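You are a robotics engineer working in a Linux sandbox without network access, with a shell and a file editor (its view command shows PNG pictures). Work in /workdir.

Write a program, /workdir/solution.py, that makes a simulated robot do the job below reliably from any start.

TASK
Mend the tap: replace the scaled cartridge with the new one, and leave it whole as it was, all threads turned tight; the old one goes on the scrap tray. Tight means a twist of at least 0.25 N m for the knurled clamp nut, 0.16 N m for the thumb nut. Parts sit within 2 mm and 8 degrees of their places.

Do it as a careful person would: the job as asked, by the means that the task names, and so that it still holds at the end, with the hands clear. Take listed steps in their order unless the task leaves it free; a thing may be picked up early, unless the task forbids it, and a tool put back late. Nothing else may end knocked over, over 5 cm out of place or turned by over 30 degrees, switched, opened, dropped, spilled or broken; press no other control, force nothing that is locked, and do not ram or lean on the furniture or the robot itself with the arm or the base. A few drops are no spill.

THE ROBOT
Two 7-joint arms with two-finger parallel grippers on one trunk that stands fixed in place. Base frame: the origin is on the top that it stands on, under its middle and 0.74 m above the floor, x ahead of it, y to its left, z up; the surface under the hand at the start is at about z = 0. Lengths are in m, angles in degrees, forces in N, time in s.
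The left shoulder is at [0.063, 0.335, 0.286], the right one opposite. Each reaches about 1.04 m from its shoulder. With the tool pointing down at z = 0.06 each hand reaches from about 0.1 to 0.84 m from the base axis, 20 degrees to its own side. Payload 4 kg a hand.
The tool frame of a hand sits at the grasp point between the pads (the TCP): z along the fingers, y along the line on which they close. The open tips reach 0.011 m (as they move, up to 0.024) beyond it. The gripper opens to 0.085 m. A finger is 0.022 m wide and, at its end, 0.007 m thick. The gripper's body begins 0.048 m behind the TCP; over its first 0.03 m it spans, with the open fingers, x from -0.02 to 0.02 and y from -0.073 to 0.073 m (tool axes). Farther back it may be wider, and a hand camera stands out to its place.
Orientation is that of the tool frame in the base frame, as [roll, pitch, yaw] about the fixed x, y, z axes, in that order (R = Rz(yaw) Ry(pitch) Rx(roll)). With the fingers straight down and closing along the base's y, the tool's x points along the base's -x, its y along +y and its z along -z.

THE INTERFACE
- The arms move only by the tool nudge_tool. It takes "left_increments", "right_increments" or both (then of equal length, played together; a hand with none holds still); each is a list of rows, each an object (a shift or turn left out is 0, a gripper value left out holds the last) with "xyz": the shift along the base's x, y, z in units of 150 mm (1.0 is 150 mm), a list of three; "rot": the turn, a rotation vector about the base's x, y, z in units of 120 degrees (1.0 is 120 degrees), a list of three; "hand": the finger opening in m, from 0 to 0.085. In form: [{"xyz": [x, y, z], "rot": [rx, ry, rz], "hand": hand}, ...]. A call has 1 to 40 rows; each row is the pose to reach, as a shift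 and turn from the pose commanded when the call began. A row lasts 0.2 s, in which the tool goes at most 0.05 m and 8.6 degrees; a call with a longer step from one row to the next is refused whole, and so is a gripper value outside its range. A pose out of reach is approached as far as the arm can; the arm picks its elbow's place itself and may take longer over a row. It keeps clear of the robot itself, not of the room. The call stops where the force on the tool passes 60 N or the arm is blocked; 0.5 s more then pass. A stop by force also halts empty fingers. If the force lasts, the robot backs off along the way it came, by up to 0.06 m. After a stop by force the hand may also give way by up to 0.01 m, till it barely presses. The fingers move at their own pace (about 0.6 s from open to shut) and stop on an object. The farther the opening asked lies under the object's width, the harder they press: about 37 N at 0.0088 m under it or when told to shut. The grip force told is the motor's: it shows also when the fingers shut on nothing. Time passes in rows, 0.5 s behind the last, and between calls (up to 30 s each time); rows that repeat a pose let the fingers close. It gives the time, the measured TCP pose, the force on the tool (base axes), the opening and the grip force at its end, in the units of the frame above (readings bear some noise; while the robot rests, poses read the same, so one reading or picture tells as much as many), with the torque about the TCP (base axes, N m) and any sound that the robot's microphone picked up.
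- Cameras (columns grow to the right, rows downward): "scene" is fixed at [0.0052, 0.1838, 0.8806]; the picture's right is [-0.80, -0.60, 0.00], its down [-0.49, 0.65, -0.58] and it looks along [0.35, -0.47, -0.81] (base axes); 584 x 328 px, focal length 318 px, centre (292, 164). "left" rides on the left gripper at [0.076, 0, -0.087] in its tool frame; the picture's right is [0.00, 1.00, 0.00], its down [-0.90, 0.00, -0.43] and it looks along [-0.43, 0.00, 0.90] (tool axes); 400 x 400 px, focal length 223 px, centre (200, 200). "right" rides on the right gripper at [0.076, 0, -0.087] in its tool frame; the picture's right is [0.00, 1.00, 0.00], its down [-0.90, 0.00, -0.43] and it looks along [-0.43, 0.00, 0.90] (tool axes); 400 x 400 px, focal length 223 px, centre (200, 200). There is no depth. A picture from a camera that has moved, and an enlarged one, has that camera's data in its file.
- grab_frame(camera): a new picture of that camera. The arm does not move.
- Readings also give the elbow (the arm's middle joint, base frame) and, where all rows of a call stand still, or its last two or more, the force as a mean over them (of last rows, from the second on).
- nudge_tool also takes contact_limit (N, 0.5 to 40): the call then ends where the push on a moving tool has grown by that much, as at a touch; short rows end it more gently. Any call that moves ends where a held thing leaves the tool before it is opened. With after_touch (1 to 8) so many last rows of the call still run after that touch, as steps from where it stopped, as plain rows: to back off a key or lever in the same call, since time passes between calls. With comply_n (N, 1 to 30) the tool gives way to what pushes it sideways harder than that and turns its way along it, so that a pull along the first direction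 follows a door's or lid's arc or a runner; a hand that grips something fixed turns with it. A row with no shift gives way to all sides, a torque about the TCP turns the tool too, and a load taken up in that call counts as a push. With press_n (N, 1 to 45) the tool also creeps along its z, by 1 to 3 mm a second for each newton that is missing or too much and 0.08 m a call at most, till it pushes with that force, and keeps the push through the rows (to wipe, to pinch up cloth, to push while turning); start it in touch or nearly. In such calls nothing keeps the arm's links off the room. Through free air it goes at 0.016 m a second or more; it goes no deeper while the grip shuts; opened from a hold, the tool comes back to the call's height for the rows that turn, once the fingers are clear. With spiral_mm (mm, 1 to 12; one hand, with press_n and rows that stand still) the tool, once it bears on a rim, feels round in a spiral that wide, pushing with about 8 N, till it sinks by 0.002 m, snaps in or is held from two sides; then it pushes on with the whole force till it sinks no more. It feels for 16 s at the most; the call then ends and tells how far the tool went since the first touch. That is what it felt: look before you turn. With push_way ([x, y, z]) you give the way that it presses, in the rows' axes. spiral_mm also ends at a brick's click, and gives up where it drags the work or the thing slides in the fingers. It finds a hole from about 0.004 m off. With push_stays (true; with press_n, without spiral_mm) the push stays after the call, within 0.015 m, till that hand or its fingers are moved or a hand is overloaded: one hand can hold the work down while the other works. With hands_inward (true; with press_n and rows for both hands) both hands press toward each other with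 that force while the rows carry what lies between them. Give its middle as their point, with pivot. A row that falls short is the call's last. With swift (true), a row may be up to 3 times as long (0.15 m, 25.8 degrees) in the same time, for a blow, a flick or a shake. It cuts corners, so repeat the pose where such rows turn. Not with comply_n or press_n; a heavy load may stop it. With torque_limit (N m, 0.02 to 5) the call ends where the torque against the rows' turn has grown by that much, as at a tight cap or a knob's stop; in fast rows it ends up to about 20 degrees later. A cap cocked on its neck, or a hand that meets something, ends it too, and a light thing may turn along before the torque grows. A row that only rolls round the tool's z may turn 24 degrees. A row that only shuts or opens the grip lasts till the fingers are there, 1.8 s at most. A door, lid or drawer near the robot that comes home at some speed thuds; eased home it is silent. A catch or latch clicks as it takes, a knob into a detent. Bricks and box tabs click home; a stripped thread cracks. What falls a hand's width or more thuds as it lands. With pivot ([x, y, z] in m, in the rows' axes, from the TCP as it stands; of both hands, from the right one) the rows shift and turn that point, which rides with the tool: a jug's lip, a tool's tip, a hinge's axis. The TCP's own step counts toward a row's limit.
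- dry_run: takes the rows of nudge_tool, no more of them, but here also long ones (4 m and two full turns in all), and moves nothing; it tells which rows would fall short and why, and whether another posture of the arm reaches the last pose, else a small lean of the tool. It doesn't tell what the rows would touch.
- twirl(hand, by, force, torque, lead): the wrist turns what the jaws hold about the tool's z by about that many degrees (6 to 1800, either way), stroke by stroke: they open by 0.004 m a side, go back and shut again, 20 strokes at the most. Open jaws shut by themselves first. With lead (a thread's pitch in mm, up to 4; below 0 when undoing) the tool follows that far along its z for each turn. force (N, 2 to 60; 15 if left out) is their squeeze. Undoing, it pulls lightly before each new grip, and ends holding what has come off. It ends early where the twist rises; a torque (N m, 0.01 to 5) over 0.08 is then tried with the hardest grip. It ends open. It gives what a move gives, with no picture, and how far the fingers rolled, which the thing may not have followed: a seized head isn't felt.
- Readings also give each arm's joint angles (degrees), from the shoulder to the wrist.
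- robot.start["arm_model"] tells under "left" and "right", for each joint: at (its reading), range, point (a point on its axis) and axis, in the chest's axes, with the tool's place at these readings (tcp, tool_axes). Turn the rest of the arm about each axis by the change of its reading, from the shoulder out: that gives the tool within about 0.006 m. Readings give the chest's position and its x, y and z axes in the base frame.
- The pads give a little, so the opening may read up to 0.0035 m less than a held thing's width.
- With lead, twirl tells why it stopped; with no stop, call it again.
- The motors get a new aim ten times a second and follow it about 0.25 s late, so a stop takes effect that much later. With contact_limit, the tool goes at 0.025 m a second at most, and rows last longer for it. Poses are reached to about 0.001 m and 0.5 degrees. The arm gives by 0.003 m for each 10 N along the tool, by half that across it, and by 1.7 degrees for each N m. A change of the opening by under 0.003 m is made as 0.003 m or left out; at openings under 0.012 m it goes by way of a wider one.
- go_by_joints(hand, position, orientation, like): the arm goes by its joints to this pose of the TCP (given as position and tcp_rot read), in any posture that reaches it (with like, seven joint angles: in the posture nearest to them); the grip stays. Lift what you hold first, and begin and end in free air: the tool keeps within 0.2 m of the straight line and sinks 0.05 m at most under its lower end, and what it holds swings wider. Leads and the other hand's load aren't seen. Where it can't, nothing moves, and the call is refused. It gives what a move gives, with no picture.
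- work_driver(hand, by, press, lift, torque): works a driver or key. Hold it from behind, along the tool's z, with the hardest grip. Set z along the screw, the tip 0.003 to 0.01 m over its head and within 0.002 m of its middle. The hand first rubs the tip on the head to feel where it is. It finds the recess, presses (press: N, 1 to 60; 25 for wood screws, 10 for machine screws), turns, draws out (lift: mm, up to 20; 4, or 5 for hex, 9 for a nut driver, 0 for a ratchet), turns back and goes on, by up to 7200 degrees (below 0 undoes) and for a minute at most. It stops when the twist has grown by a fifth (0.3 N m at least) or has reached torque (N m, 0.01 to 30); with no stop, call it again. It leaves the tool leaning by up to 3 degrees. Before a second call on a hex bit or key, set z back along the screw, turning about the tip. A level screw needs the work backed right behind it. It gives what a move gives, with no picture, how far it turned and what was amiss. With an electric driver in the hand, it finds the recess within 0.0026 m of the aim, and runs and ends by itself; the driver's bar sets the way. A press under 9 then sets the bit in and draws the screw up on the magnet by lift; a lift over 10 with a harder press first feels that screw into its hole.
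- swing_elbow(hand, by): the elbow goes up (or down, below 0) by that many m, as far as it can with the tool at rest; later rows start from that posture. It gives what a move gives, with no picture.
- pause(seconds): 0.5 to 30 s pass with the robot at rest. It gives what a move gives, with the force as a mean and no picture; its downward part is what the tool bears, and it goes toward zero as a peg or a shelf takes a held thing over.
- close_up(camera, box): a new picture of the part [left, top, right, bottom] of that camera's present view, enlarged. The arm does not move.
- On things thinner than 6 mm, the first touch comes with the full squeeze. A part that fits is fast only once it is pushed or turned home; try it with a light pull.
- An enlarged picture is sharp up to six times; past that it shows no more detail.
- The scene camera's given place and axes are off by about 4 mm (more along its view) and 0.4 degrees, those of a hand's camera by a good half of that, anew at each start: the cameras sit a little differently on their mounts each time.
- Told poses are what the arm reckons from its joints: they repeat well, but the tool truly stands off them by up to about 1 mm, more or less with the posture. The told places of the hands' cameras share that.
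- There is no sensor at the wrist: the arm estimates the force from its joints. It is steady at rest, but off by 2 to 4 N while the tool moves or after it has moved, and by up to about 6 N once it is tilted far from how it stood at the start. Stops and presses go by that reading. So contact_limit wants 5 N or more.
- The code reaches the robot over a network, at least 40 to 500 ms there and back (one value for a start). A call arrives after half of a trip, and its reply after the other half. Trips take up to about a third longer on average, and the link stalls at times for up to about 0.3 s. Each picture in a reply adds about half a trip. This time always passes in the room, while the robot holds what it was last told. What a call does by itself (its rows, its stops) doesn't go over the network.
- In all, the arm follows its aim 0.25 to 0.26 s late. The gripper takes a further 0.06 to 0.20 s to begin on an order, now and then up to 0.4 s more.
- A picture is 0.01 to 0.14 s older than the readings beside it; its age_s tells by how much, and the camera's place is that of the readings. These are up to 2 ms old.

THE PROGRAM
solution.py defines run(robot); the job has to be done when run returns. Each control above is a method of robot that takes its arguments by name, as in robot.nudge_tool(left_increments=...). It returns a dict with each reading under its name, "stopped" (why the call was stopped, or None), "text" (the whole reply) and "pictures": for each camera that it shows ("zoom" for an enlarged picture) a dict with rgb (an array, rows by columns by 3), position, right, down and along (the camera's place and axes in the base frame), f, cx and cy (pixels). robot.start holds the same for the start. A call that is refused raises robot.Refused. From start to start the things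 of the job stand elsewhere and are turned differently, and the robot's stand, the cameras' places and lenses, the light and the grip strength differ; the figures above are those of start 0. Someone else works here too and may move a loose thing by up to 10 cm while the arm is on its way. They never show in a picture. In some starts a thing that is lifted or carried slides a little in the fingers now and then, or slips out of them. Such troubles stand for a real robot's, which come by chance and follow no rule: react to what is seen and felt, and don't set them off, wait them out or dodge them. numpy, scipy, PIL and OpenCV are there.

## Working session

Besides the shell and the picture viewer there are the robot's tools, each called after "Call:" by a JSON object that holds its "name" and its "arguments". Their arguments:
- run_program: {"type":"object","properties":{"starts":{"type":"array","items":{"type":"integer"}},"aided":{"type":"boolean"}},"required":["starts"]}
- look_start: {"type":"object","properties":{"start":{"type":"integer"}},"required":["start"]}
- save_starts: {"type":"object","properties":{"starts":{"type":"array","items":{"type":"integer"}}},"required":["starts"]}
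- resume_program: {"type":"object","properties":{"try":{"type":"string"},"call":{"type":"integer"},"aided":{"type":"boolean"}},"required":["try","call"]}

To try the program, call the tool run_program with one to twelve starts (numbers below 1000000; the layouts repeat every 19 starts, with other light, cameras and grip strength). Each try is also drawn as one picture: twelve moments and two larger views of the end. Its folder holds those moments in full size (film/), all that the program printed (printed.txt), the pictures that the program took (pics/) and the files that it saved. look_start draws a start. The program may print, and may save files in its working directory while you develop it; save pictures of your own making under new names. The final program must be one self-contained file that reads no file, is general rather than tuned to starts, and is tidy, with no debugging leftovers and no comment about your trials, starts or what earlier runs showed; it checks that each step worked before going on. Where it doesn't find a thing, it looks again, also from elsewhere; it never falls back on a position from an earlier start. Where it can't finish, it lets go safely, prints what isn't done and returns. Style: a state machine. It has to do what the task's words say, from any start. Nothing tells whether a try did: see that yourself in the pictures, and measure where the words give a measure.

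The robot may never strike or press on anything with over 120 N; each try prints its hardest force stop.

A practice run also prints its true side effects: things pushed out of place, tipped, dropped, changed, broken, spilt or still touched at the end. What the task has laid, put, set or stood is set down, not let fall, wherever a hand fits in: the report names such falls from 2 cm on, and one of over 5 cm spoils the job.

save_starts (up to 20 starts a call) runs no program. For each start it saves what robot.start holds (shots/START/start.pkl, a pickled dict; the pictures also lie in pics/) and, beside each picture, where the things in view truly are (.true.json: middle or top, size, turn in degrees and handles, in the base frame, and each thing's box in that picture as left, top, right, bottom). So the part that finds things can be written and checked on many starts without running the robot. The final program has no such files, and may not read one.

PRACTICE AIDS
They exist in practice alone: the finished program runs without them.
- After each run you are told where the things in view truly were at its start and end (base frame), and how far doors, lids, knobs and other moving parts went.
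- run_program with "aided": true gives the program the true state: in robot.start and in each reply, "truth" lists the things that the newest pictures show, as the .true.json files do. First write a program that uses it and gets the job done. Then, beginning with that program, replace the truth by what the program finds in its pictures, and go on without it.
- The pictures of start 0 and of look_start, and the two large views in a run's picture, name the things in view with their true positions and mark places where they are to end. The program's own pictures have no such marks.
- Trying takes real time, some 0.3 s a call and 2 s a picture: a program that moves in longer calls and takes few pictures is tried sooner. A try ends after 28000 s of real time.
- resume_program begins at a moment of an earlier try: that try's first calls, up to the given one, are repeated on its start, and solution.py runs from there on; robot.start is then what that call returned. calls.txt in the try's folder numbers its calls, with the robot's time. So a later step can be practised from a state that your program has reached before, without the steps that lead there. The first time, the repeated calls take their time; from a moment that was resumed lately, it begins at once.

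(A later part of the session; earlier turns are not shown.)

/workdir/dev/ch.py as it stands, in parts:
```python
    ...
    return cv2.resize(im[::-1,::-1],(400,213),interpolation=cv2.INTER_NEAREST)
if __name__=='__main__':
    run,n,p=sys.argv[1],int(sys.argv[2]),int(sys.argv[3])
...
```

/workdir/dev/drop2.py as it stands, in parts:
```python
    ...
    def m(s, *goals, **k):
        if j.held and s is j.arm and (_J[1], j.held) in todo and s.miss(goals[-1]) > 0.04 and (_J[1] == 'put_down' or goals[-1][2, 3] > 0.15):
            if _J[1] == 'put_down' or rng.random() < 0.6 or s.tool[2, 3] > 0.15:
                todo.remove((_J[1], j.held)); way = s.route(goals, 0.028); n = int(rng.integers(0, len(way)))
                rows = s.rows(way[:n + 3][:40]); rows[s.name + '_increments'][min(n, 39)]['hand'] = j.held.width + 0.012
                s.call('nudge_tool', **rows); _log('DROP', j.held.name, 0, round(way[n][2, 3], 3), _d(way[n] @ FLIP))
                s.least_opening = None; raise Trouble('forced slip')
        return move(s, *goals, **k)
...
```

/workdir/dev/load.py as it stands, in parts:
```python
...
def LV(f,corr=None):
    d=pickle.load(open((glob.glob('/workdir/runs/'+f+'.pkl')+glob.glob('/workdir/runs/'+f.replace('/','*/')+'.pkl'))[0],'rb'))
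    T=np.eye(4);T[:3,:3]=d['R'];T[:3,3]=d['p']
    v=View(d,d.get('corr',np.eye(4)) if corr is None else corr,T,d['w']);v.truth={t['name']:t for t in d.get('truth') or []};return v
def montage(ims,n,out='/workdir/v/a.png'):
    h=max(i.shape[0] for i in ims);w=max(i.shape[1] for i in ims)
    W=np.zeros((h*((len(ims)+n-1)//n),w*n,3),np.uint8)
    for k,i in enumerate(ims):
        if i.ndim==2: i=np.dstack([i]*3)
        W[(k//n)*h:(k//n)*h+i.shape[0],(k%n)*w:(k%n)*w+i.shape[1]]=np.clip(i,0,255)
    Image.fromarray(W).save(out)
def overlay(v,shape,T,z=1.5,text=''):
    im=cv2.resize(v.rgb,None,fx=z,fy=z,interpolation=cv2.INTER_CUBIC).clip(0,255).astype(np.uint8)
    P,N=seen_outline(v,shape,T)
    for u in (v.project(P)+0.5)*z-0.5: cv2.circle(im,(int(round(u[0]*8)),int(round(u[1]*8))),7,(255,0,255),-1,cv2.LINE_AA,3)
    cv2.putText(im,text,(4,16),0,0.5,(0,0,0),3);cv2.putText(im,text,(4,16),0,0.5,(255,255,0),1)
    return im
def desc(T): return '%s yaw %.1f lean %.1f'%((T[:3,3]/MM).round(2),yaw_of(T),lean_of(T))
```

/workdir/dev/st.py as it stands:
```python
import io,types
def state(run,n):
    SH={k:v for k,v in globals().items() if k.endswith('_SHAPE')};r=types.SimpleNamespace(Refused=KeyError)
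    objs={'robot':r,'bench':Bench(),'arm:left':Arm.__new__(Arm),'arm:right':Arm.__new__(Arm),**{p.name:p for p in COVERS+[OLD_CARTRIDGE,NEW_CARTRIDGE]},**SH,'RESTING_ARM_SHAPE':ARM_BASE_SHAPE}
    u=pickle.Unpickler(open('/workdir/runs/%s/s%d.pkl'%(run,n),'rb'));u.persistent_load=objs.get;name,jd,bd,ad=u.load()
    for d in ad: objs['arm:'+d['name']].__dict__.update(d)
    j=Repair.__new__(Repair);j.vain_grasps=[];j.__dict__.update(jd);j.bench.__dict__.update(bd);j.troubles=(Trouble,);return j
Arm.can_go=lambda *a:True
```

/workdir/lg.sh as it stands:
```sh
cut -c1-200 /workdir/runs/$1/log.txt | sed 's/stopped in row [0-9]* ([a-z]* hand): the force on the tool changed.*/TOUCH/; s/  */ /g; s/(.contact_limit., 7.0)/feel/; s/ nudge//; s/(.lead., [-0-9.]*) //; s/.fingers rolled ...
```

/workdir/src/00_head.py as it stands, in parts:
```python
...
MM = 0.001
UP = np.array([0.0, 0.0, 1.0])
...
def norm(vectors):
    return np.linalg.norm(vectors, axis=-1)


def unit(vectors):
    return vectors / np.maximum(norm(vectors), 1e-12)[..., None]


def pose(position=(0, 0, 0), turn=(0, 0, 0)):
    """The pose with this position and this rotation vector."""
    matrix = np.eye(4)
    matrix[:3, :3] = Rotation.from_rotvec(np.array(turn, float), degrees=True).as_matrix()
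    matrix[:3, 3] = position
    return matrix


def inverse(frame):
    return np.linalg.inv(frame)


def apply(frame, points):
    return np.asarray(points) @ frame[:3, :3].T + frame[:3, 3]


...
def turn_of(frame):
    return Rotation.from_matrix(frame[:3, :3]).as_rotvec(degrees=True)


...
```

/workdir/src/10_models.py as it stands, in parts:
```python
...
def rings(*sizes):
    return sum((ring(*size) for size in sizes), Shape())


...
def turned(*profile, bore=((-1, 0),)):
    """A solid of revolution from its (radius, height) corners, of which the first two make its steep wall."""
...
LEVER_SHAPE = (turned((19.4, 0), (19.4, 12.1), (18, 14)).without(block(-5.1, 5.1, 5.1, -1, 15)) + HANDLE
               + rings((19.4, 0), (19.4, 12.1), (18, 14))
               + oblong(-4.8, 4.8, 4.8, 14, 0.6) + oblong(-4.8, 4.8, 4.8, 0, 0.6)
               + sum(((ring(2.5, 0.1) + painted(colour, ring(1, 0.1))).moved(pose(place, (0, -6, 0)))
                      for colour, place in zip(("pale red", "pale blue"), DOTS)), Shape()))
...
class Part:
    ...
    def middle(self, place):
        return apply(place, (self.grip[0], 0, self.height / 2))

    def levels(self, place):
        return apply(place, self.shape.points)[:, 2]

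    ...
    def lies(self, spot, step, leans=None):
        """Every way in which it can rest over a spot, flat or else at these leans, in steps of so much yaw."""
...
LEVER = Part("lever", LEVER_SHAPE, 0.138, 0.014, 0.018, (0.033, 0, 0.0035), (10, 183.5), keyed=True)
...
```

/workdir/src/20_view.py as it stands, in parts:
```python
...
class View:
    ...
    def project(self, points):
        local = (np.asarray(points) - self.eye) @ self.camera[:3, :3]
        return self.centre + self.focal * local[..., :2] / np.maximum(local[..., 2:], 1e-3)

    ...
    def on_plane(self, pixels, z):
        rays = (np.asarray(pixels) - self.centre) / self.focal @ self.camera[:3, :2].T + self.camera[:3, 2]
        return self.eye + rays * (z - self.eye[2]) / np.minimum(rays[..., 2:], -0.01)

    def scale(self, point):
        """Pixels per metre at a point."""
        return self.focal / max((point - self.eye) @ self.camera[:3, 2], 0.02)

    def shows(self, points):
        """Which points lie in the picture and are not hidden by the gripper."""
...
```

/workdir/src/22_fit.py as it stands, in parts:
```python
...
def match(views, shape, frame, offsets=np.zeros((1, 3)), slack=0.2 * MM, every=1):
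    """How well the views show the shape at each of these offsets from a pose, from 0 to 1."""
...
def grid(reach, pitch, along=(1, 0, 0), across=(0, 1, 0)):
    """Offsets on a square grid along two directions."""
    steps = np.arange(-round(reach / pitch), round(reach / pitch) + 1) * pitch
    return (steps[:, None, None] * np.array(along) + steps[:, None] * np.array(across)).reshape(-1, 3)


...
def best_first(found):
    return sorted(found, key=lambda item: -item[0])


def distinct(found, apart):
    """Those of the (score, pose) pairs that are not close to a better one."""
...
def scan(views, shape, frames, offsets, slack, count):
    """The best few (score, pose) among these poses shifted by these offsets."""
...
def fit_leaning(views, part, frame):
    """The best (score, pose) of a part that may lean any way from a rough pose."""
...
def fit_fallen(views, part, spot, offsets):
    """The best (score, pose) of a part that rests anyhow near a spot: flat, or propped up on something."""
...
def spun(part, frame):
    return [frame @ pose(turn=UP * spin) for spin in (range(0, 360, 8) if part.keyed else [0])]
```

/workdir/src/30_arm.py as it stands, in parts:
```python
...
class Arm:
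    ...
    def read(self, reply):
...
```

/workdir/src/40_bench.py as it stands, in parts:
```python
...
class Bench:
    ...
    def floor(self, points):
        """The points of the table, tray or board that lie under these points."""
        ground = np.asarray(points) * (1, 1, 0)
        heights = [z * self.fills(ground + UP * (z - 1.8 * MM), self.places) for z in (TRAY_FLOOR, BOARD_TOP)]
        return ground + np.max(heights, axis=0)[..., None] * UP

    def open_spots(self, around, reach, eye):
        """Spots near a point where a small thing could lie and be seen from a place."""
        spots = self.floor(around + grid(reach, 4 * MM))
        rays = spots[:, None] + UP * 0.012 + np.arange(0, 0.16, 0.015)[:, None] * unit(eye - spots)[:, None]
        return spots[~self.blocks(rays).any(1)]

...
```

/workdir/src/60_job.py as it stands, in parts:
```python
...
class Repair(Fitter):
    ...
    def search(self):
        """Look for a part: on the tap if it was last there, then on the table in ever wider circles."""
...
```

View /workdir/v/a.png

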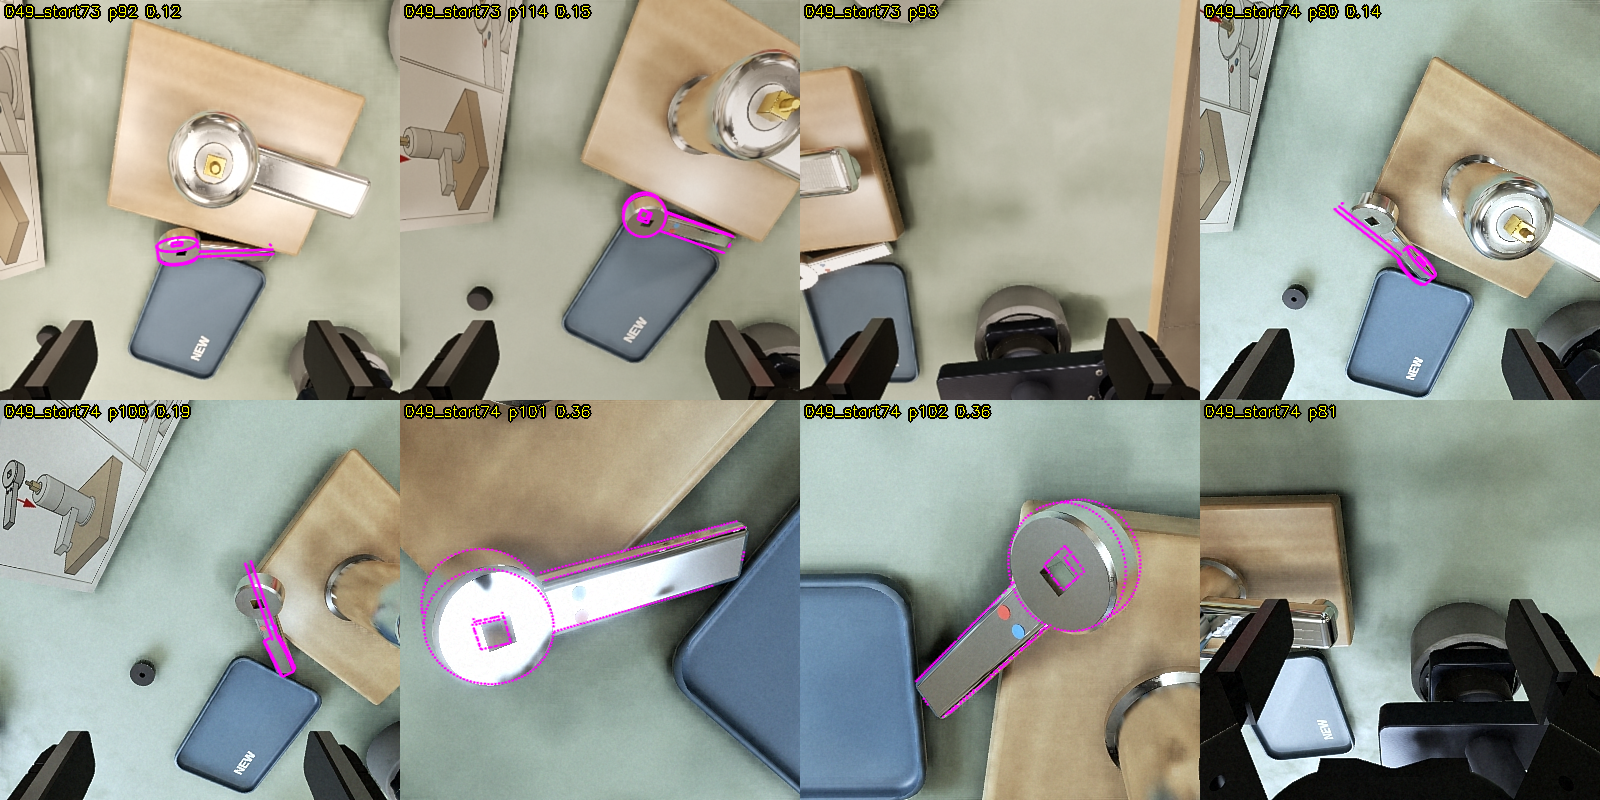

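```bash
cd /workdir && cat src/20_view.py | sed -n 20,132p; for r in 73 74; do sh lg.sh 049_start$r | grep '^== .*\(pull_out\|fetch lever\)' | tr '\n' ' '; echo; done; python - <<'EOF'
exec(open('/workdir/dev/load.py').read());exec(open('/workdir/dev/st.py').read())
for r,n in (('73',1179),('73',1332),('74',1273),('74',1431)):
    j=state('049_start'+r,n);print(r,n,{p.name:v for p,v in j.missing.items()})
EOF
grep -l 'search lever' runs/*/log.txt | tr '\n' ' '
```

```text
    for side in (-1, 1):
        boxes += [((-0.011, side * half, tip - 0.014), (0.011, side * (half + 0.009), tip)),
                  ((-0.011, side * half, tip - 0.04), (0.011, side * (half + 0.016), tip - 0.014)),
                  ((-0.02, side * (half + 0.003), -0.05), (0.02, side * (half + 0.035), tip - 0.034))]
    return np.array(boxes)


def ramp(values, zero, one):
    return np.clip((values - zero) / (one - zero), 0, 1)


def sample(image, pixels, outside=0.0):
    """Bilinear values of an image at an array of (column, row) places."""
    flat = pixels.reshape(-1, 2).astype(np.float32)
    padded = np.resize(flat, (len(flat) // 1024 + 1, 1024, 2))
    values = cv2.remap(image, padded, None, cv2.INTER_LINEAR, borderValue=(outside,) * 4)
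    return values.reshape(-1, *image.shape[2:])[:len(flat)].reshape(pixels.shape[:-1] + image.shape[2:])


class View:
    """A picture with its camera's pose, and the gripper that hides some of it."""

    def __init__(self, picture, correction, tool, opening):
        self.rgb = np.asarray(picture["rgb"], np.float32)
        self.told = camera_pose(picture)
        self.camera = self.told @ correction
        self.eye = self.camera[:3, 3]
        self.focal = picture["f"]
        self.centre = np.array([picture["cx"], picture["cy"]]) - 0.5
        self.tool, self.opening = tool, opening
        self.ignored = np.zeros(self.rgb.shape[:2], bool)  # pixels whose edges do not count
        self.cache = {}

    def eye_in(self, frame):
        return apply(inverse(frame), self.eye)

    def project(self, points):
        local = (np.asarray(points) - self.eye) @ self.camera[:3, :3]
        return self.centre + self.focal * local[..., :2] / np.maximum(local[..., 2:], 1e-3)

    def pixels(self):
        return np.dstack(np.meshgrid(np.arange(self.rgb.shape[1]), np.arange(self.rgb.shape[0])))

    def on_plane(self, pixels, z):
        rays = (np.asarray(pixels) - self.centre) / self.focal @ self.camera[:3, :2].T + self.camera[:3, 2]
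        return self.eye + rays * (z - self.eye[2]) / np.minimum(rays[..., 2:], -0.01)

    def scale(self, point):
        """Pixels per metre at a point."""
        return self.focal / max((point - self.eye) @ self.camera[:3, 2], 0.02)

    def shows(self, points):
        """Which points lie in the picture and are not hidden by the gripper."""
        pixels = self.project(points)
        seen = np.all((pixels > 2) & (pixels < np.array(self.rgb.shape[1::-1]) - 3), axis=-1)
        to_tool = inverse(self.tool)
        eye = apply(to_tool, self.eye)
        rays = apply(to_tool, points) - eye
        rays[np.abs(rays) < 1e-9] = 1e-9
        for corner, opposite in gripper_boxes(self.opening):
            crossings = (corner - eye) / rays, (opposite - eye) / rays
            enter, leave = np.minimum(*crossings).max(-1), np.maximum(*crossings).min(-1)
            seen &= ~((enter < leave) & (enter < 1) & (leave > 0))
        return seen

    def gradients(self):
        """Colour gradients along columns and rows, with the dark tones stretched."""
        if "gradients" not in self.cache:
            tones = cv2.GaussianBlur(np.sqrt(self.rgb + 8) * 16, (0, 0), 1.0)
            self.cache["gradients"] = [cv2.Sobel(tones, cv2.CV_32F, *order, scale=1 / 8) for order in ((1, 0), (0, 1))]
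        return self.cache["gradients"]

    def edge_field(self, blur):
        """Thin edges as vectors of twice their normal's angle, spread over so many pixels."""
        if "edges" not in self.cache:
            gx, gy = self.gradients()
            xx, yy, xy = (gx * gx).mean(2), (gy * gy).mean(2), (gx * gy).mean(2)
            double = np.arctan2(2 * xy, xx - yy)
            strength = np.sqrt(np.hypot(2 * xy, xx - yy))
            pixels, normal = self.pixels(), np.dstack([np.cos(double / 2), np.sin(double / 2)])
            ridge = np.all([strength >= sample(strength, pixels + s * normal) for s in (-1, 1)], axis=0)
            beside = np.minimum(*[sample(strength, pixels + s * normal) for s in (-3, 3)])
            grain = max(np.percentile(strength, 30), 0.35)
            weight = (ridge & ~self.ignored) * ramp(strength - beside, 1.5 * grain, 6 * grain)
            self.cache["edges"] = np.dstack([weight * np.cos(double), weight * np.sin(double)]).astype(np.float32)
        blur = 0.9 * 1.2 ** round(np.log(np.clip(blur / 0.9, 1, 12)) / np.log(1.2))
        if blur not in self.cache:
            spread = cv2.GaussianBlur(self.cache["edges"], (0, 0), blur) * blur * np.sqrt(2 * np.pi)
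            self.cache[blur] = (spread / np.maximum(norm(spread), 1)[..., None]).astype(np.float32)
        return self.cache[blur]

    def colour(self, name):
        """How much each pixel looks like a named colour, from 0 to 1."""
        if name not in self.cache:
            hue, saturation, value = cv2.split(cv2.cvtColor(cv2.GaussianBlur(self.rgb, (0, 0), 0.8), cv2.COLOR_RGB2HSV))
            if name == "black":
                likeness = ramp(value / np.percentile(value, 80), 0.7, 0.45) * ramp(saturation * value, 40, 22)
            else:
                middle, width, least = HUES[name]
                likeness = (ramp(np.abs(wrap(hue - middle)), width + 8, width)
                            * ramp(saturation, 0.6 * least, least) * ramp(saturation * value, 10, 22))
            self.cache[name] = likeness.astype(np.float32)
        return self.cache[name]

    def plain_patches(self):
        """The light patches without edges, numbered from 1; all other pixels are 0."""
        tones = cv2.GaussianBlur(np.log(self.rgb + 20), (0, 0), 1.2)
        gx, gy = (cv2.Sobel(tones, cv2.CV_32F, *order, scale=1 / 8) for order in ((1, 0), (0, 1)))
        edges = (np.hypot(gx.mean(2), gy.mean(2)) > 0.04) | (np.hypot(gx.std(2), gy.std(2)) > 0.007)
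        light = tones.mean(2) > np.percentile(tones.mean(2), 70) - 0.6
        return cv2.connectedComponents(cv2.erode((light & ~edges).astype(np.uint8), np.ones((5, 5))))[1]


== #549 t994 fetch lever == #1179 t2326 fetch lever == #1179 t2326 pull_out lever == #1332 t2699 fetch lever == #1332 t2699 pull_out lever 
== #488 t1088 fetch lever == #680 t1614 fetch lever == #680 t1614 pull_out lever == #1011 t2491 fetch lever == #1273 t3236 fetch lever == #1273 t3236 pull_out lever == #1431 t3653 fetch lever == #1431 t3653 pull_out lever 
73 1179 {'lever': array([ 0.3943, -0.4091,  0.0139])}
73 1332 {'lever': array([ 0.2129, -0.1003,  0.0216])}
74 1273 {'lever': array([1.0452, 0.4855, 0.0224])}
74 1431 {'lever': array([1.0324, 0.3584, 0.0238])}
runs/026_start3/log.txt runs/030_start14/log.txt runs/030_start21/log.txt runs/030_start24/log.txt runs/030_start25/log.txt runs/030_start35/log.txt runs/030_start36/log.txt runs/030_start37/log.txt runs/033_start111/log.txt runs/034_start24/log.txt runs/035_start24/log.txt runs/036_start40/log.txt runs/036_start41/log.txt runs/036_start42/log.txt runs/036_start49/log.txt runs/039_start42/log.txt runs/043_start38/log.txt runs/043_start42/log.txt runs/044_start42/log.txt runs/045_start42/log.txt runs/046_start57/log.txt runs/046_start58/log.txt runs/046_start60/log.txt runs/046_start63/log.txt runs/046_start67/log.txt runs/046_start71/log.txt runs/046_start73/log.txt runs/049_start59/log.txt runs/049_start63/log.txt runs/049_start73/log.txt runs/049_start74/log.txt runs/049_start75/log.txt runs/049_start78/log.txt runs/049_start81/log.txt runs/049_start82/log.txt 
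```

```bash
cd /workdir && cat > dev/lset.py <<'EOF'
exec(open('/workdir/dev/load.py').read());exec(open('/workdir/dev/st.py').read())
import re,os
cases=[]
for f in sorted(glob.glob('/workdir/runs/*/log.txt')):
    run=f.split('/')[-2]
    if run<'030': continue
    L=open(f).read().split('\n');heads=[i for i,l in enumerate(L) if l.startswith('==')]
    for a,b in zip(heads,heads[1:]):
        if 'search lever' not in L[a]: continue
        n0,n1=(int(re.search(r'#(\d+)',L[k])[1]) for k in (a,b))
        rounds=[int(m[1]) for l in L[a:b] for m in [re.search(r'look_round hunt p\[(\d+)\]',l)] if m]
        pairs=[eval(m[1]) for l in L[a:b] for m in [re.search(r'(?:fit_fallen|examine) hunt p(\[.*?\])',l)] if m]
        if not rounds: continue
        try: T=state(run,n1).bench.places.get(LEVER)
        except Exception as e: T=None
        sc=max([float(match([LV('%s/p%d'%(run,k)) for k in p],LEVER_SHAPE,T)[0]) for p in pairs if p] or [0]) if T is not None else 0
        cases.append(dict(run=run,n=n0,rounds=rounds,pairs=pairs,T=T,sc=sc))
        print(len(cases)-1,run,n0,len(rounds),len(pairs),'%.2f'%sc,desc(T) if T is not None else None)
pickle.dump(cases,open('/workdir/dev/lset0.pkl','wb'))
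EOF
python dev/lset.py
```

```text
0 030_start14 533 9 16 0.33 [223.49  -0.88  10.42] yaw 101.2 lean 90.0
1 030_start21 209 1 1 0.52 [206.17 -71.48  15.16] yaw 77.4 lean 176.5
2 030_start24 147 1 1 0.48 [409.82 205.16  14.82] yaw 43.6 lean 176.5
3 030_start25 141 1 1 0.60 [348.99  82.23   2.54] yaw 147.6 lean 10.0
4 030_start35 140 1 1 0.49 [330.24  75.47   4.03] yaw 94.4 lean 10.0
5 030_start36 145 1 1 0.47 [334.1   -1.66  16.42] yaw 116.3 lean 176.5
6 030_start37 145 1 1 0.54 [496.26  34.09  14.77] yaw 3.8 lean 176.5
7 033_start111 451 7 10 0.59 [ 61.86 370.39  69.83] yaw -17.8 lean 88.8
8 034_start24 581 9 14 0.39 [406.35 109.19  11.67] yaw 77.8 lean 90.0
9 034_start24 705 7 12 0.00 None
10 035_start24 584 1 1 0.48 [409.9  205.09  15.01] yaw 43.1 lean 176.5
11 035_start24 608 1 1 0.48 [409.55 205.28  14.98] yaw 43.0 lean 176.5
12 035_start24 636 1 1 0.56 [363.9  173.27   2.97] yaw -72.9 lean 10.0
13 035_start24 694 14 10 0.00 None
14 035_start24 848 22 28 0.00 None
15 035_start24 1177 13 22 0.00 None
16 035_start24 1341 13 21 0.00 None
17 035_start24 1506 13 20 0.00 None
18 035_start24 1661 25 39 0.00 None
19 035_start24 1976 25 38 0.00 None
20 035_start24 2287 33 52 0.32 [710.88 273.39  19.23] yaw -52.7 lean 84.5
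21 035_start24 2677 26 37 0.32 [342.53  96.66  21.72] yaw 40.7 lean 176.5
22 036_start40 175 1 1 0.52 [285.92 -20.63  14.99] yaw 21.6 lean 176.5
23 036_start40 531 1 1 0.56 [ 57.22 -97.     2.93] yaw 21.7 lean 10.0
24 036_start42 133 1 1 0.44 [329.96 181.3   33.17] yaw -143.7 lean 10.0
25 036_start42 447 1 2 0.00 None
26 036_start42 464 9 3 0.00 None
27 036_start42 510 9 4 0.00 None
28 036_start42 562 1 2 0.00 None
29 036_start42 579 9 2 0.40 [327.9  182.3   33.36] yaw -144.0 lean 10.0
30 036_start49 148 1 1 0.64 [369.84  13.89   2.36] yaw 142.2 lean 10.0
31 039_start42 459 1 1 0.56 [ 329.97 -130.58    3.42] yaw -77.1 lean 10.0
32 043_start38 145 1 1 0.60 [447.6  161.88   3.54] yaw -175.1 lean 10.0
33 043_start38 179 1 1 0.50 [343.29 226.41  15.47] yaw 113.3 lean 176.5
34 043_start38 213 1 1 0.59 [444.58 155.85   3.59] yaw -150.0 lean 10.0
35 043_start42 145 1 1 0.56 [385.57  32.37   3.67] yaw -54.5 lean 10.0
36 043_start42 181 5 3 0.45 [603.55 -22.99  15.26] yaw 142.1 lean 176.5
37 043_start42 257 1 1 0.61 [447.1  100.92   3.09] yaw 172.3 lean 10.0
38 043_start42 290 4 4 0.49 [339.94 303.99  15.19] yaw 96.1 lean 176.5
39 043_start42 340 1 1 0.48 [346.61 -12.24  14.86] yaw 95.9 lean 176.5
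40 043_start42 375 1 1 0.51 [349.05 -80.91   3.11] yaw 85.2 lean 10.0
41 044_start42 257 1 1 0.00 None
42 044_start42 280 1 1 0.00 None
43 044_start42 307 1 1 0.00 None
44 045_start42 257 1 1 0.00 [353.   -92.79  19.4 ] yaw 83.5 lean 90.0
45 046_start57 210 1 1 0.53 [345.44 -30.83  18.51] yaw 26.4 lean 166.1
46 046_start57 560 1 1 0.49 [401.78 102.01   3.31] yaw 89.9 lean 10.0
47 046_start58 139 1 1 0.66 [357.41 131.45   2.71] yaw 147.4 lean 10.0
48 046_start60 133 1 1 0.57 [305.93  65.01  15.31] yaw -7.8 lean 176.5
49 046_start60 480 1 1 0.54 [ 392.08 -201.67    3.83] yaw 107.7 lean 10.0
50 046_start63 138 1 1 0.48 [ 272.29 -144.88   43.44] yaw -12.9 lean 176.5
51 046_start67 131 1 1 0.62 [368.42  31.84   5.08] yaw 109.2 lean 10.0
52 046_start67 483 1 1 0.62 [352.06 294.53   4.5 ] yaw -132.8 lean 10.0
53 046_start71 521 9 5 0.00 None
54 046_start71 596 1 1 0.50 [287.4  -30.71  44.32] yaw -5.4 lean 176.5
55 046_start71 629 1 1 0.52 [387.11 167.83  15.09] yaw 36.4 lean 176.5
56 046_start71 664 1 1 0.55 [394.49 206.96   3.84] yaw -126.7 lean 10.0
57 049_start59 138 2 1 0.53 [209.41  21.81  14.52] yaw 7.9 lean 176.5
58 049_start59 577 1 1 0.54 [275.6  442.77  11.55] yaw 106.7 lean 176.5
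59 049_start63 174 1 1 0.46 [228.42 -58.06  18.26] yaw 25.6 lean 176.5
60 049_start73 568 9 3 0.00 None
61 049_start73 641 14 9 0.00 None
62 049_start73 753 19 17 0.00 None
63 049_start73 907 25 24 0.00 None
64 049_start73 1181 19 21 0.00 None
65 049_start74 505 9 4 0.00 None
66 049_start74 568 14 13 0.36 [275.95 -32.5   51.68] yaw -165.1 lean 147.2
67 049_start74 690 14 10 0.00 None
68 049_start74 793 21 21 0.33 [660.22 335.06  29.83] yaw -80.0 lean 90.0
69 049_start74 1017 23 33 0.00 None
70 049_start74 1275 12 23 0.00 None
71 049_start75 134 1 1 0.51 [359.85  -8.47  14.4 ] yaw 22.3 lean 176.5
72 049_start75 545 1 1 0.60 [393.46 211.5    2.84] yaw -137.2 lean 10.0
73 049_start78 135 1 1 0.51 [328.67 135.76  49.51] yaw 177.4 lean 23.3
74 049_start78 439 1 1 0.51 [149.14 207.54   4.16] yaw 1.8 lean 16.8
75 049_start78 472 1 1 0.55 [310.91   3.33   2.69] yaw 149.7 lean 10.0
76 049_start81 138 2 1 0.56 [73.12 -3.81 15.38] yaw -178.8 lean 176.5
77 049_start81 523 1 1 0.49 [384.54 245.26  15.36] yaw 42.0 lean 176.5
78 049_start81 560 1 1 0.58 [400.06 256.05   3.75] yaw -139.7 lean 10.0
79 049_start82 589 1 1 0.63 [ 238.61 -151.04   34.74] yaw 139.0 lean 16.1
```

```bash
cd /workdir && cat > dev/lset2.py <<'EOF'
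exec(open('/workdir/dev/load.py').read());exec(open('/workdir/dev/st.py').read())
cases=pickle.load(open('/workdir/dev/lset0.pkl','rb'))
def centre(v,z=0.0): return v.on_plane(np.array(v.rgb.shape[1::-1])/2,z)
ims=[]
V=[LV('049_start74/p%d'%k) for k in (101,102)]
s,T74=fit_leaning(V,LEVER,pose((0.276,-0.034,0.033),UP*-170)@pose(turn=(0,0,0)))
best=(0,)
for yaw in range(130,200,10):
    r=fit_leaning(V,LEVER,pose((0.276,-0.034,0.033),UP*yaw))
    if r[0]>best[0]: best=r
s,T74=best;print(s,desc(T74));ims+=[overlay(v,LEVER_SHAPE,T74,1) for v in V]
for p in cases[64]['pairs']:
    if len(p)==2:
        V=[LV('049_start73/p%d'%k) for k in p]
        if norm(centre(V[0],0.015)[:2]-(0.18,-0.1))<0.06:
            best=best_first([fit_leaning(V,LEVER,pose((0.213,-0.1,0.012),UP*180)@pose(turn=(roll,0,0))) for roll in (-60,-30,0,30,60)])[0]
            print(p,best[0],desc(best[1]));T73=best[1];ims+=[overlay(v,LEVER_SHAPE,T73,1) for v in V]
montage(ims[:4],4)
for k in range(60,65): cases[k]['T'],cases[k]['sc']=T73,1
for k in range(65,71): cases[k]['T'],cases[k]['sc']=T74,1
for k in range(25,30): cases[k]['T'],cases[k]['sc']=cases[29]['T'],1
cases[53]['T'],cases[53]['sc']=cases[54]['T'],1
for k in (8,9): cases[k]['T'],cases[k]['sc']=cases[10]['T'],1
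pickle.dump(cases,open('/workdir/dev/lset.pkl','wb'))
EOF
python dev/lset2.py
```

```text
0.5480057011496265 [275.75 -39.35  42.95] yaw 148.1 lean 39.7
[286, 287] 0.6120656361280146 [ 214.54 -103.59   19.76] yaw -173.7 lean 34.1
```

View /workdir/v/a.png

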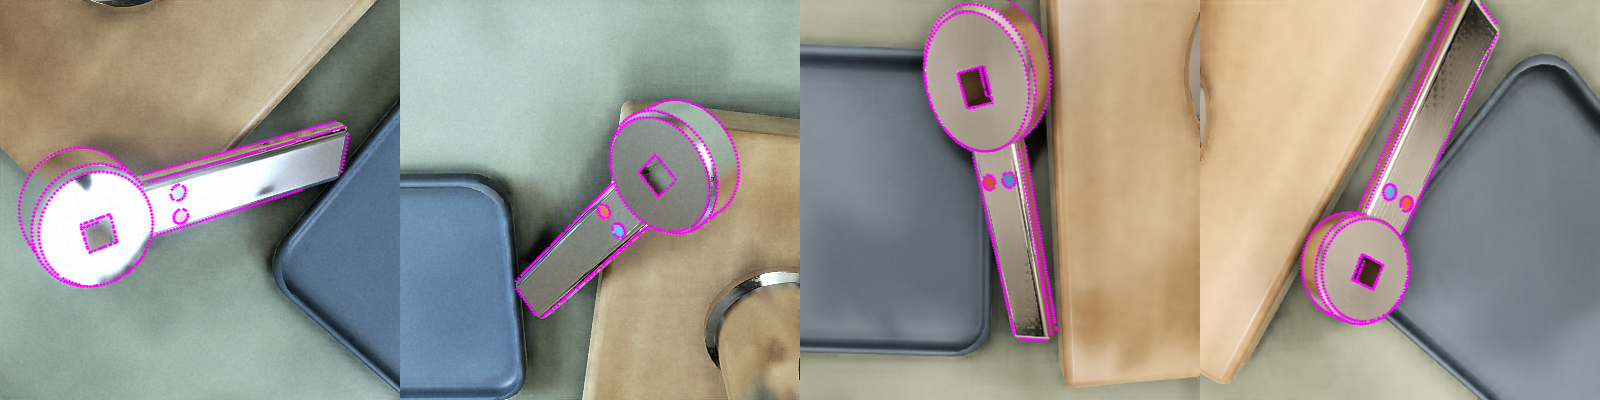

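```bash
cd /workdir && cat > dev/lset3.py <<'EOF'
exec(open('/workdir/dev/load.py').read());exec(open('/workdir/dev/st.py').read())
import time
from multiprocessing import Pool
cv2.setNumThreads(1)
cases=pickle.load(open('/workdir/dev/lset.pkl','rb'))
def centre(v,z=0.0): return v.on_plane(np.array(v.rgb.shape[1::-1])/2,z)
HUBS=turned((19.4, 0), (19.4, 13))+rings((19.4,0),(19,13),(5.4,0),(5.4,13))
HUBP=replace(LEVER,shape=HUBS,grip=(0,0,0),keyed=False)
OVER=pose(UP*0.014,(180,0,0))
def by_hub(views,spot,offsets,slack,count):
    hubs=scan(views,HUBS,HUBP.lies(spot,30,(0,30,60,90)),offsets,slack,30)
    out=[]
    for hs,hub in distinct(hubs,0.015)[:count]:
        hs2,hub=fit_leaning(views,HUBP,hub)
        res=[]
        for side in (hub,hub@OVER):
            frame=scan(views,LEVER_SHAPE,spun(LEVER,side),grid(0,MM),2*MM,1)[0][1]
            res.append(fit_leaning(views,LEVER,frame))
        s,T=best_first(res)[0]
        out.append((s,T,hs,hs2,float(match(views,HUBS,T)[0])))
    return out
def job(a):
    i,k=a;c=cases[i];v=LV('%s/p%d'%(c['run'],k));T=c['T'];ar=centre(v)
    try: b=state(c['run'],c['n']).bench
    except Exception: return None
    pos=np.abs(T[:2,3]-ar[:2]).max()<0.12 and v.shows(apply(T,LEVER_SHAPE.points)).mean()>0.7
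    spots=b.open_spots(ar,0.12,v.eye);off=np.vstack([ar,spots[v.shows(spots)]])-ar
    t=time.time();out=by_hub([v],ar,off,2*MM,4);t=time.time()-t
    def true(F): return norm(v.project(apply(F,UP*0.007))-v.project(apply(T,UP*0.007)))/v.scale(T[:3,3])<0.015
    return i,k,pos,[(true(o[1]),o[0],*o[2:]) for o in out],t
good=[i for i,c in enumerate(cases) if c['sc']>0.43 and i!=7]
jobs=[(i,k) for i in good for k in cases[i]['rounds'][:6]]
if __name__=='__main__':
  with Pool(2) as P: R=[r for r in P.map(job,jobs,1) if r]
  pickle.dump(R,open('/workdir/dev/lres.pkl','wb'))
  for i,k,pos,o,t in R:
    if pos: print(i,k,' | '.join(('*' if x[0] else ' ')+' '.join('%.2f'%y for y in x[1:]) for x in o[:4] if x[0] or x[1]==max(y[1] for y in o)),'rank',[x[0] for x in o].index(True) if any(x[0] for x in o) else '-')
  print('neg',np.sort([max(x[1] for x in o if not x[0]) for i,k,pos,o,t in R if any(not x[0] for x in o)])[::-1][:40].round(2),np.mean([r[4] for r in R]))
EOF
export OMP_NUM_THREADS=1; time timeout 570 python dev/lset3.py
```

```text
1 48 *0.61 0.54 0.47 0.46 rank 0
2 28 *0.48 0.53 0.46 0.45 | *0.48 0.34 0.47 0.45 rank 0
3 27 *0.58 0.53 0.53 0.56 | *0.61 0.48 0.53 0.45 rank 0
4 27  0.58 0.55 0.53 0.50 | *0.50 0.47 0.41 0.37 rank 2
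5 27 *0.65 0.60 0.50 0.50 rank 0
6 29 *0.61 0.69 0.53 0.53 rank 0
8 41  0.45 0.50 0.44 0.44 rank -
8 54  0.39 0.34 0.00 0.00 rank -
9 78  0.43 0.36 0.31 0.25 rank -
9 93  0.00 0.30 0.00 0.00 rank -
10 1 *0.50 0.55 0.49 0.47 rank 0
11 5 *0.44 0.52 0.52 0.50 |  0.49 0.41 0.50 0.49 | *0.43 0.41 0.52 0.49 rank 0
12 10 *0.60 0.51 0.49 0.38 rank 0
22 34 *0.55 0.58 0.58 0.55 rank 0
23 81 *0.53 0.49 0.41 0.39 | *0.54 0.40 0.40 0.39 rank 2
24 24 *0.52 0.50 0.40 0.36 rank 0
25 67  0.51 0.51 0.45 0.44 rank -
26 72  0.49 0.49 0.44 0.42 rank -
27 87  0.49 0.51 0.44 0.48 rank -
28 104  0.50 0.58 0.49 0.46 rank -
29 109  0.48 0.54 0.40 0.42 rank -
30 26 *0.58 0.54 0.44 0.43 | *0.58 0.37 0.45 0.45 rank 0
31 3 *0.52 0.57 0.50 0.46 |  0.52 0.39 0.40 0.29 rank 0
32 25 *0.59 0.55 0.53 0.55 rank 0
33 29 *0.37 0.48 0.42 0.28 | *0.55 0.43 0.40 0.35 rank 0
34 34 *0.53 0.51 0.44 0.36 rank 0
35 24 *0.55 0.58 0.52 0.42 rank 0
36 36 *0.71 0.55 0.53 0.54 | *0.71 0.40 0.55 0.54 rank 0
37 44 *0.57 0.57 0.51 0.49 rank 0
38 57  0.43 0.41 0.43 0.35 rank -
39 60 *0.51 0.58 0.45 0.45 rank 0
40 65 *0.65 0.53 0.50 0.49 rank 1
45 50 *0.65 0.60 0.53 0.53 rank 0
46 97 *0.50 0.54 0.44 0.42 rank 0
47 24 *0.56 0.54 0.55 0.46 |  0.59 0.48 0.52 0.58 rank 0
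48 25 *0.45 0.54 0.46 0.22 rank 0
49 75 *0.62 0.52 0.54 0.51 rank 0
50 25 *0.55 0.47 0.43 0.42 rank 0
51 25 *0.50 0.59 0.45 0.39 | *0.49 0.44 0.43 0.38 rank 0
52 68 *0.51 0.51 0.44 0.41 | *0.47 0.36 0.31 0.38 rank 0
53 80 *0.51 0.43 0.43 0.39 rank 2
54 104 *0.49 0.51 0.47 0.33 rank 1
55 107  0.48 0.48 0.50 0.42 | *0.46 0.47 0.47 0.44 rank 2
56 112 *0.56 0.54 0.48 0.44 | *0.54 0.32 0.37 0.40 rank 0
57 26 *0.44 0.43 0.40 0.40 |  0.49 0.31 0.42 0.42 rank 0
57 27 *0.47 0.45 0.46 0.44 |  0.49 0.41 0.47 0.44 rank 0
58 92 *0.62 0.63 0.57 0.57 | *0.63 0.34 0.57 0.57 rank 0
59 34 *0.49 0.54 0.47 0.40 | *0.51 0.40 0.48 0.44 rank 0
60 92 *0.48 0.51 0.40 0.40 rank 0
61 114 *0.50 0.51 0.52 0.48 rank 0
62 149 *0.35 0.47 0.18 0.30 | *0.48 0.45 0.49 0.45 rank 0
62 150 *0.44 0.37 0.33 0.30 rank 2
63 200  0.44 0.42 0.37 0.40 rank -
63 201 *0.50 0.52 0.48 0.44 rank 0
65 80  0.48 0.46 0.45 0.43 rank -
66 100 *0.51 0.48 0.48 0.46 |  0.53 0.42 0.53 0.50 rank 1
67 137  0.51 0.42 0.41 0.49 rank -
68 171  0.51 0.40 0.28 0.34 rank -
68 172  0.42 0.37 0.32 0.22 rank -
68 173  0.50 0.40 0.30 0.34 rank -
68 174  0.44 0.42 0.38 0.39 rank -
71 30 *0.53 0.54 0.48 0.45 rank 0
72 87 *0.50 0.53 0.42 0.41 |  0.51 0.43 0.48 0.48 rank 0
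73 32  0.52 0.45 0.45 0.43 | *0.50 0.39 0.37 0.31 rank 3
75 75 *0.55 0.56 0.49 0.44 |  0.55 0.45 0.47 0.45 rank 0
76 30 *0.46 0.53 0.47 0.47 rank 0
77 78 *0.47 0.46 0.41 0.44 rank 0
78 83 *0.52 0.53 0.49 0.48 | *0.55 0.36 0.43 0.42 rank 0
79 96  0.48 0.38 0.48 0.49 rank -
neg [0.59 0.58 0.58 0.58 0.56 0.56 0.55 0.55 0.54 0.54 0.54 0.53 0.53 0.53 0.52 0.52 0.52 0.52 0.52 0.51 0.51 0.51 0.51 0.51 0.51 0.51 0.51 0.5  0.5  0.5  0.5  0.49 0.49 0.49 0.49 0.49 0.49 0.49 0.49
 0.49] 4.009569222072385
real	5m23.430s
user	10m32.640s
sys	0m6.333s
```

```bash
cd /workdir && cat > dev/lset4.py <<'EOF'
__name__,nm='x',__name__
exec(open('/workdir/dev/lset3.py').read())
__name__=nm
def job2(a):
    i,p=a;c=cases[i];V=[LV('%s/p%d'%(c['run'],k)) for k in p];T=c['T']
    A=np.zeros((3,3));B=np.zeros(3)
    for v in V:
        d=unit(centre(v)-v.eye);M=np.eye(3)-np.outer(d,d);A+=M;B+=M@v.eye
    mid=np.linalg.solve(A,B)
    try: b=state(c['run'],c['n']).bench
    except Exception: return None
    pos=norm((LEVER.middle(T)-mid)[:2])<0.05
    spot=b.floor(mid);t=time.time()
    s0,T0=fit_fallen(V,LEVER,spot,b.floor(spot+grid(0.024,3*MM))-spot)
    off=np.vstack([grid(0.06,4*MM)+UP*z for z in np.arange(0,0.045,0.006)])
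    out=by_hub(V,spot*(1,1,0),off,2*MM,2);s1,T1=best_first(out)[0][:2]
    def ok(F): return bool(norm((F-T)[:3,3])<0.005 and norm(turn_of(inverse(F)@T))<15)
    return i,p,pos,(ok(T0),s0,float(match(V,HUBS,T0)[0])),(ok(T1),s1,float(match(V,HUBS,T1)[0])),time.time()-t,T0,T1
rng=np.random.default_rng(0)
def near(i,p): 
    v=LV('%s/p%d'%(cases[i]['run'],p[0]));m=LEVER.middle(cases[i]['T']);return norm((centre(v,m[2])-m)[:2])<0.06
allp=[(i,p) for i in good for p in cases[i]['pairs'] if len(p)==2]
P_=[a for a in allp if near(*a)];N_=[a for a in allp if a not in P_];print(len(P_),len(N_))
jobs=[a for a in P_ if a[0]>=53 or a[0] in (24,25,28,29,36,45,50,8,9)]+[N_[k] for k in rng.permutation(len(N_))[:40]]
if __name__=='__main__':
  with Pool(2) as P: R=[r for r in P.map(job2,jobs,1) if r]
  pickle.dump(R,open('/workdir/dev/lres2.pkl','wb'))
  f=lambda x:('*' if x[0] else ' ')+'%.2f %.2f'%x[1:]
  for r in R:
    if r[2] or r[4][0]: print(r[0],r[1],f(r[3]),f(r[4]))
  for k in (3,4): print('neg',[f(r[k]) for r in sorted(R,key=lambda r:-r[k][1]) if not r[2] and not r[k][0]][:12])
  print(np.mean([r[5] for r in R]))
EOF
export OMP_NUM_THREADS=1; time timeout 575 python dev/lset4.py
```

```text
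59 167
24 [25, 26] *0.44 0.31 *0.44 0.30
25 [68, 69] *0.40 0.26 *0.25 0.24
25 [70, 71] *0.45 0.31 *0.48 0.32
28 [105, 106] *0.39 0.27 *0.37 0.25
28 [107, 108] *0.50 0.33 *0.50 0.33
29 [110, 111] *0.40 0.26  0.23 0.21
29 [112, 113]  0.39 0.14  0.21 0.16
36 [37, 38] *0.45 0.33  0.47 0.52
45 [51, 52] *0.51 0.44 *0.53 0.42
50 [26, 27] *0.48 0.38 *0.48 0.41
54 [105, 106] *0.50 0.39 *0.48 0.38
55 [108, 109] *0.52 0.42 *0.52 0.42
56 [113, 114] *0.55 0.32 *0.56 0.32
57 [28, 29] *0.53 0.41  0.39 0.30
58 [93, 94] *0.55 0.47 *0.56 0.46
59 [35, 36] *0.46 0.39 *0.52 0.45
64 [286, 287]  0.41 0.27 *0.53 0.39
66 [101, 102]  0.36 0.19 *0.49 0.33
71 [31, 32] *0.51 0.36  0.59 0.31
72 [88, 89] *0.60 0.33 *0.60 0.32
73 [33, 34] *0.53 0.27  0.52 0.51
74 [73, 74] *0.52 0.36  0.44 0.44
75 [76, 77] *0.55 0.40 *0.54 0.40
76 [31, 32] *0.56 0.44 *0.56 0.44
77 [79, 80] *0.49 0.35 *0.52 0.32
78 [84, 85] *0.58 0.33 *0.58 0.31
79 [97, 98] *0.63 0.27 *0.63 0.27
neg [' 0.42 0.46', ' 0.33 0.00', ' 0.30 0.01', ' 0.28 0.13', ' 0.24 0.00', ' 0.24 0.06', ' 0.24 -0.01', ' 0.22 -0.01', ' 0.22 0.21', ' 0.21 0.17', ' 0.21 0.29', ' 0.21 -0.02']
neg [' 0.47 0.38', ' 0.41 0.25', ' 0.35 0.18', ' 0.33 0.33', ' 0.33 0.25', ' 0.33 0.32', ' 0.32 0.24', ' 0.32 -0.00', ' 0.31 0.31', ' 0.30 0.02', ' 0.29 0.26', ' 0.29 0.08']
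11.403240751864304
real	6m27.584s
user	12m22.551s
sys	0m16.838s
```

```bash
cd /workdir && python - <<'EOF'
exec(open('/workdir/dev/load.py').read())
cases=pickle.load(open('dev/lset.pkl','rb'));R=pickle.load(open('dev/lres2.pkl','rb'))
sel=[r for r in sorted(R,key=lambda r:-r[4][1]) if not r[4][0]][:8]
ims=[]
for r in sel:
    c=cases[r[0]];print(r[0],r[1],r[2],'%.2f'%r[4][1],desc(r[7]),'| true',desc(c['T']),'low %.3f'%LEVER.levels(r[7]).min())
    ims.append(overlay(LV('%s/p%d'%(c['run'],r[1][0])),LEVER_SHAPE,r[7],0.8,'%d %.2f'%(r[0],r[4][1])))
montage(ims,4)
EOF
```

```text
71 [31, 32] True 0.59 [359.01  -7.81   1.71] yaw -158.2 lean 5.3 | true [359.85  -8.47  14.4 ] yaw 22.3 lean 176.5 low -0.000
73 [33, 34] True 0.52 [262.2  132.05  38.09] yaw 80.7 lean 93.7 | true [328.67 135.76  49.51] yaw 177.4 lean 23.3 low -0.055
68 [185, 186] False 0.47 [ 421.67 -336.23   18.98] yaw 94.2 lean 88.3 | true [275.75 -39.35  42.95] yaw 148.1 lean 39.7 low -0.000
36 [37, 38] True 0.47 [638.07 -41.59   6.61] yaw -135.4 lean 93.9 | true [603.55 -22.99  15.26] yaw 142.1 lean 176.5 low -0.087
74 [73, 74] True 0.44 [212.95 221.09  41.54] yaw -93.0 lean 91.7 | true [149.14 207.54   4.16] yaw 1.8 lean 16.8 low -0.051
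61 [136, 137] False 0.41 [248.64 425.39  17.68] yaw 178.9 lean 128.7 | true [ 214.54 -103.59   19.76] yaw -173.7 lean 34.1 low -0.005
57 [28, 29] True 0.39 [209.65  22.59  15.89] yaw 149.0 lean 164.5 | true [209.41  21.81  14.52] yaw 7.9 lean 176.5 low -0.002
64 [289, 290] False 0.35 [660.12 -55.28  50.69] yaw -12.7 lean 80.6 | true [ 214.54 -103.59   19.76] yaw -173.7 lean 34.1 low 0.032
```

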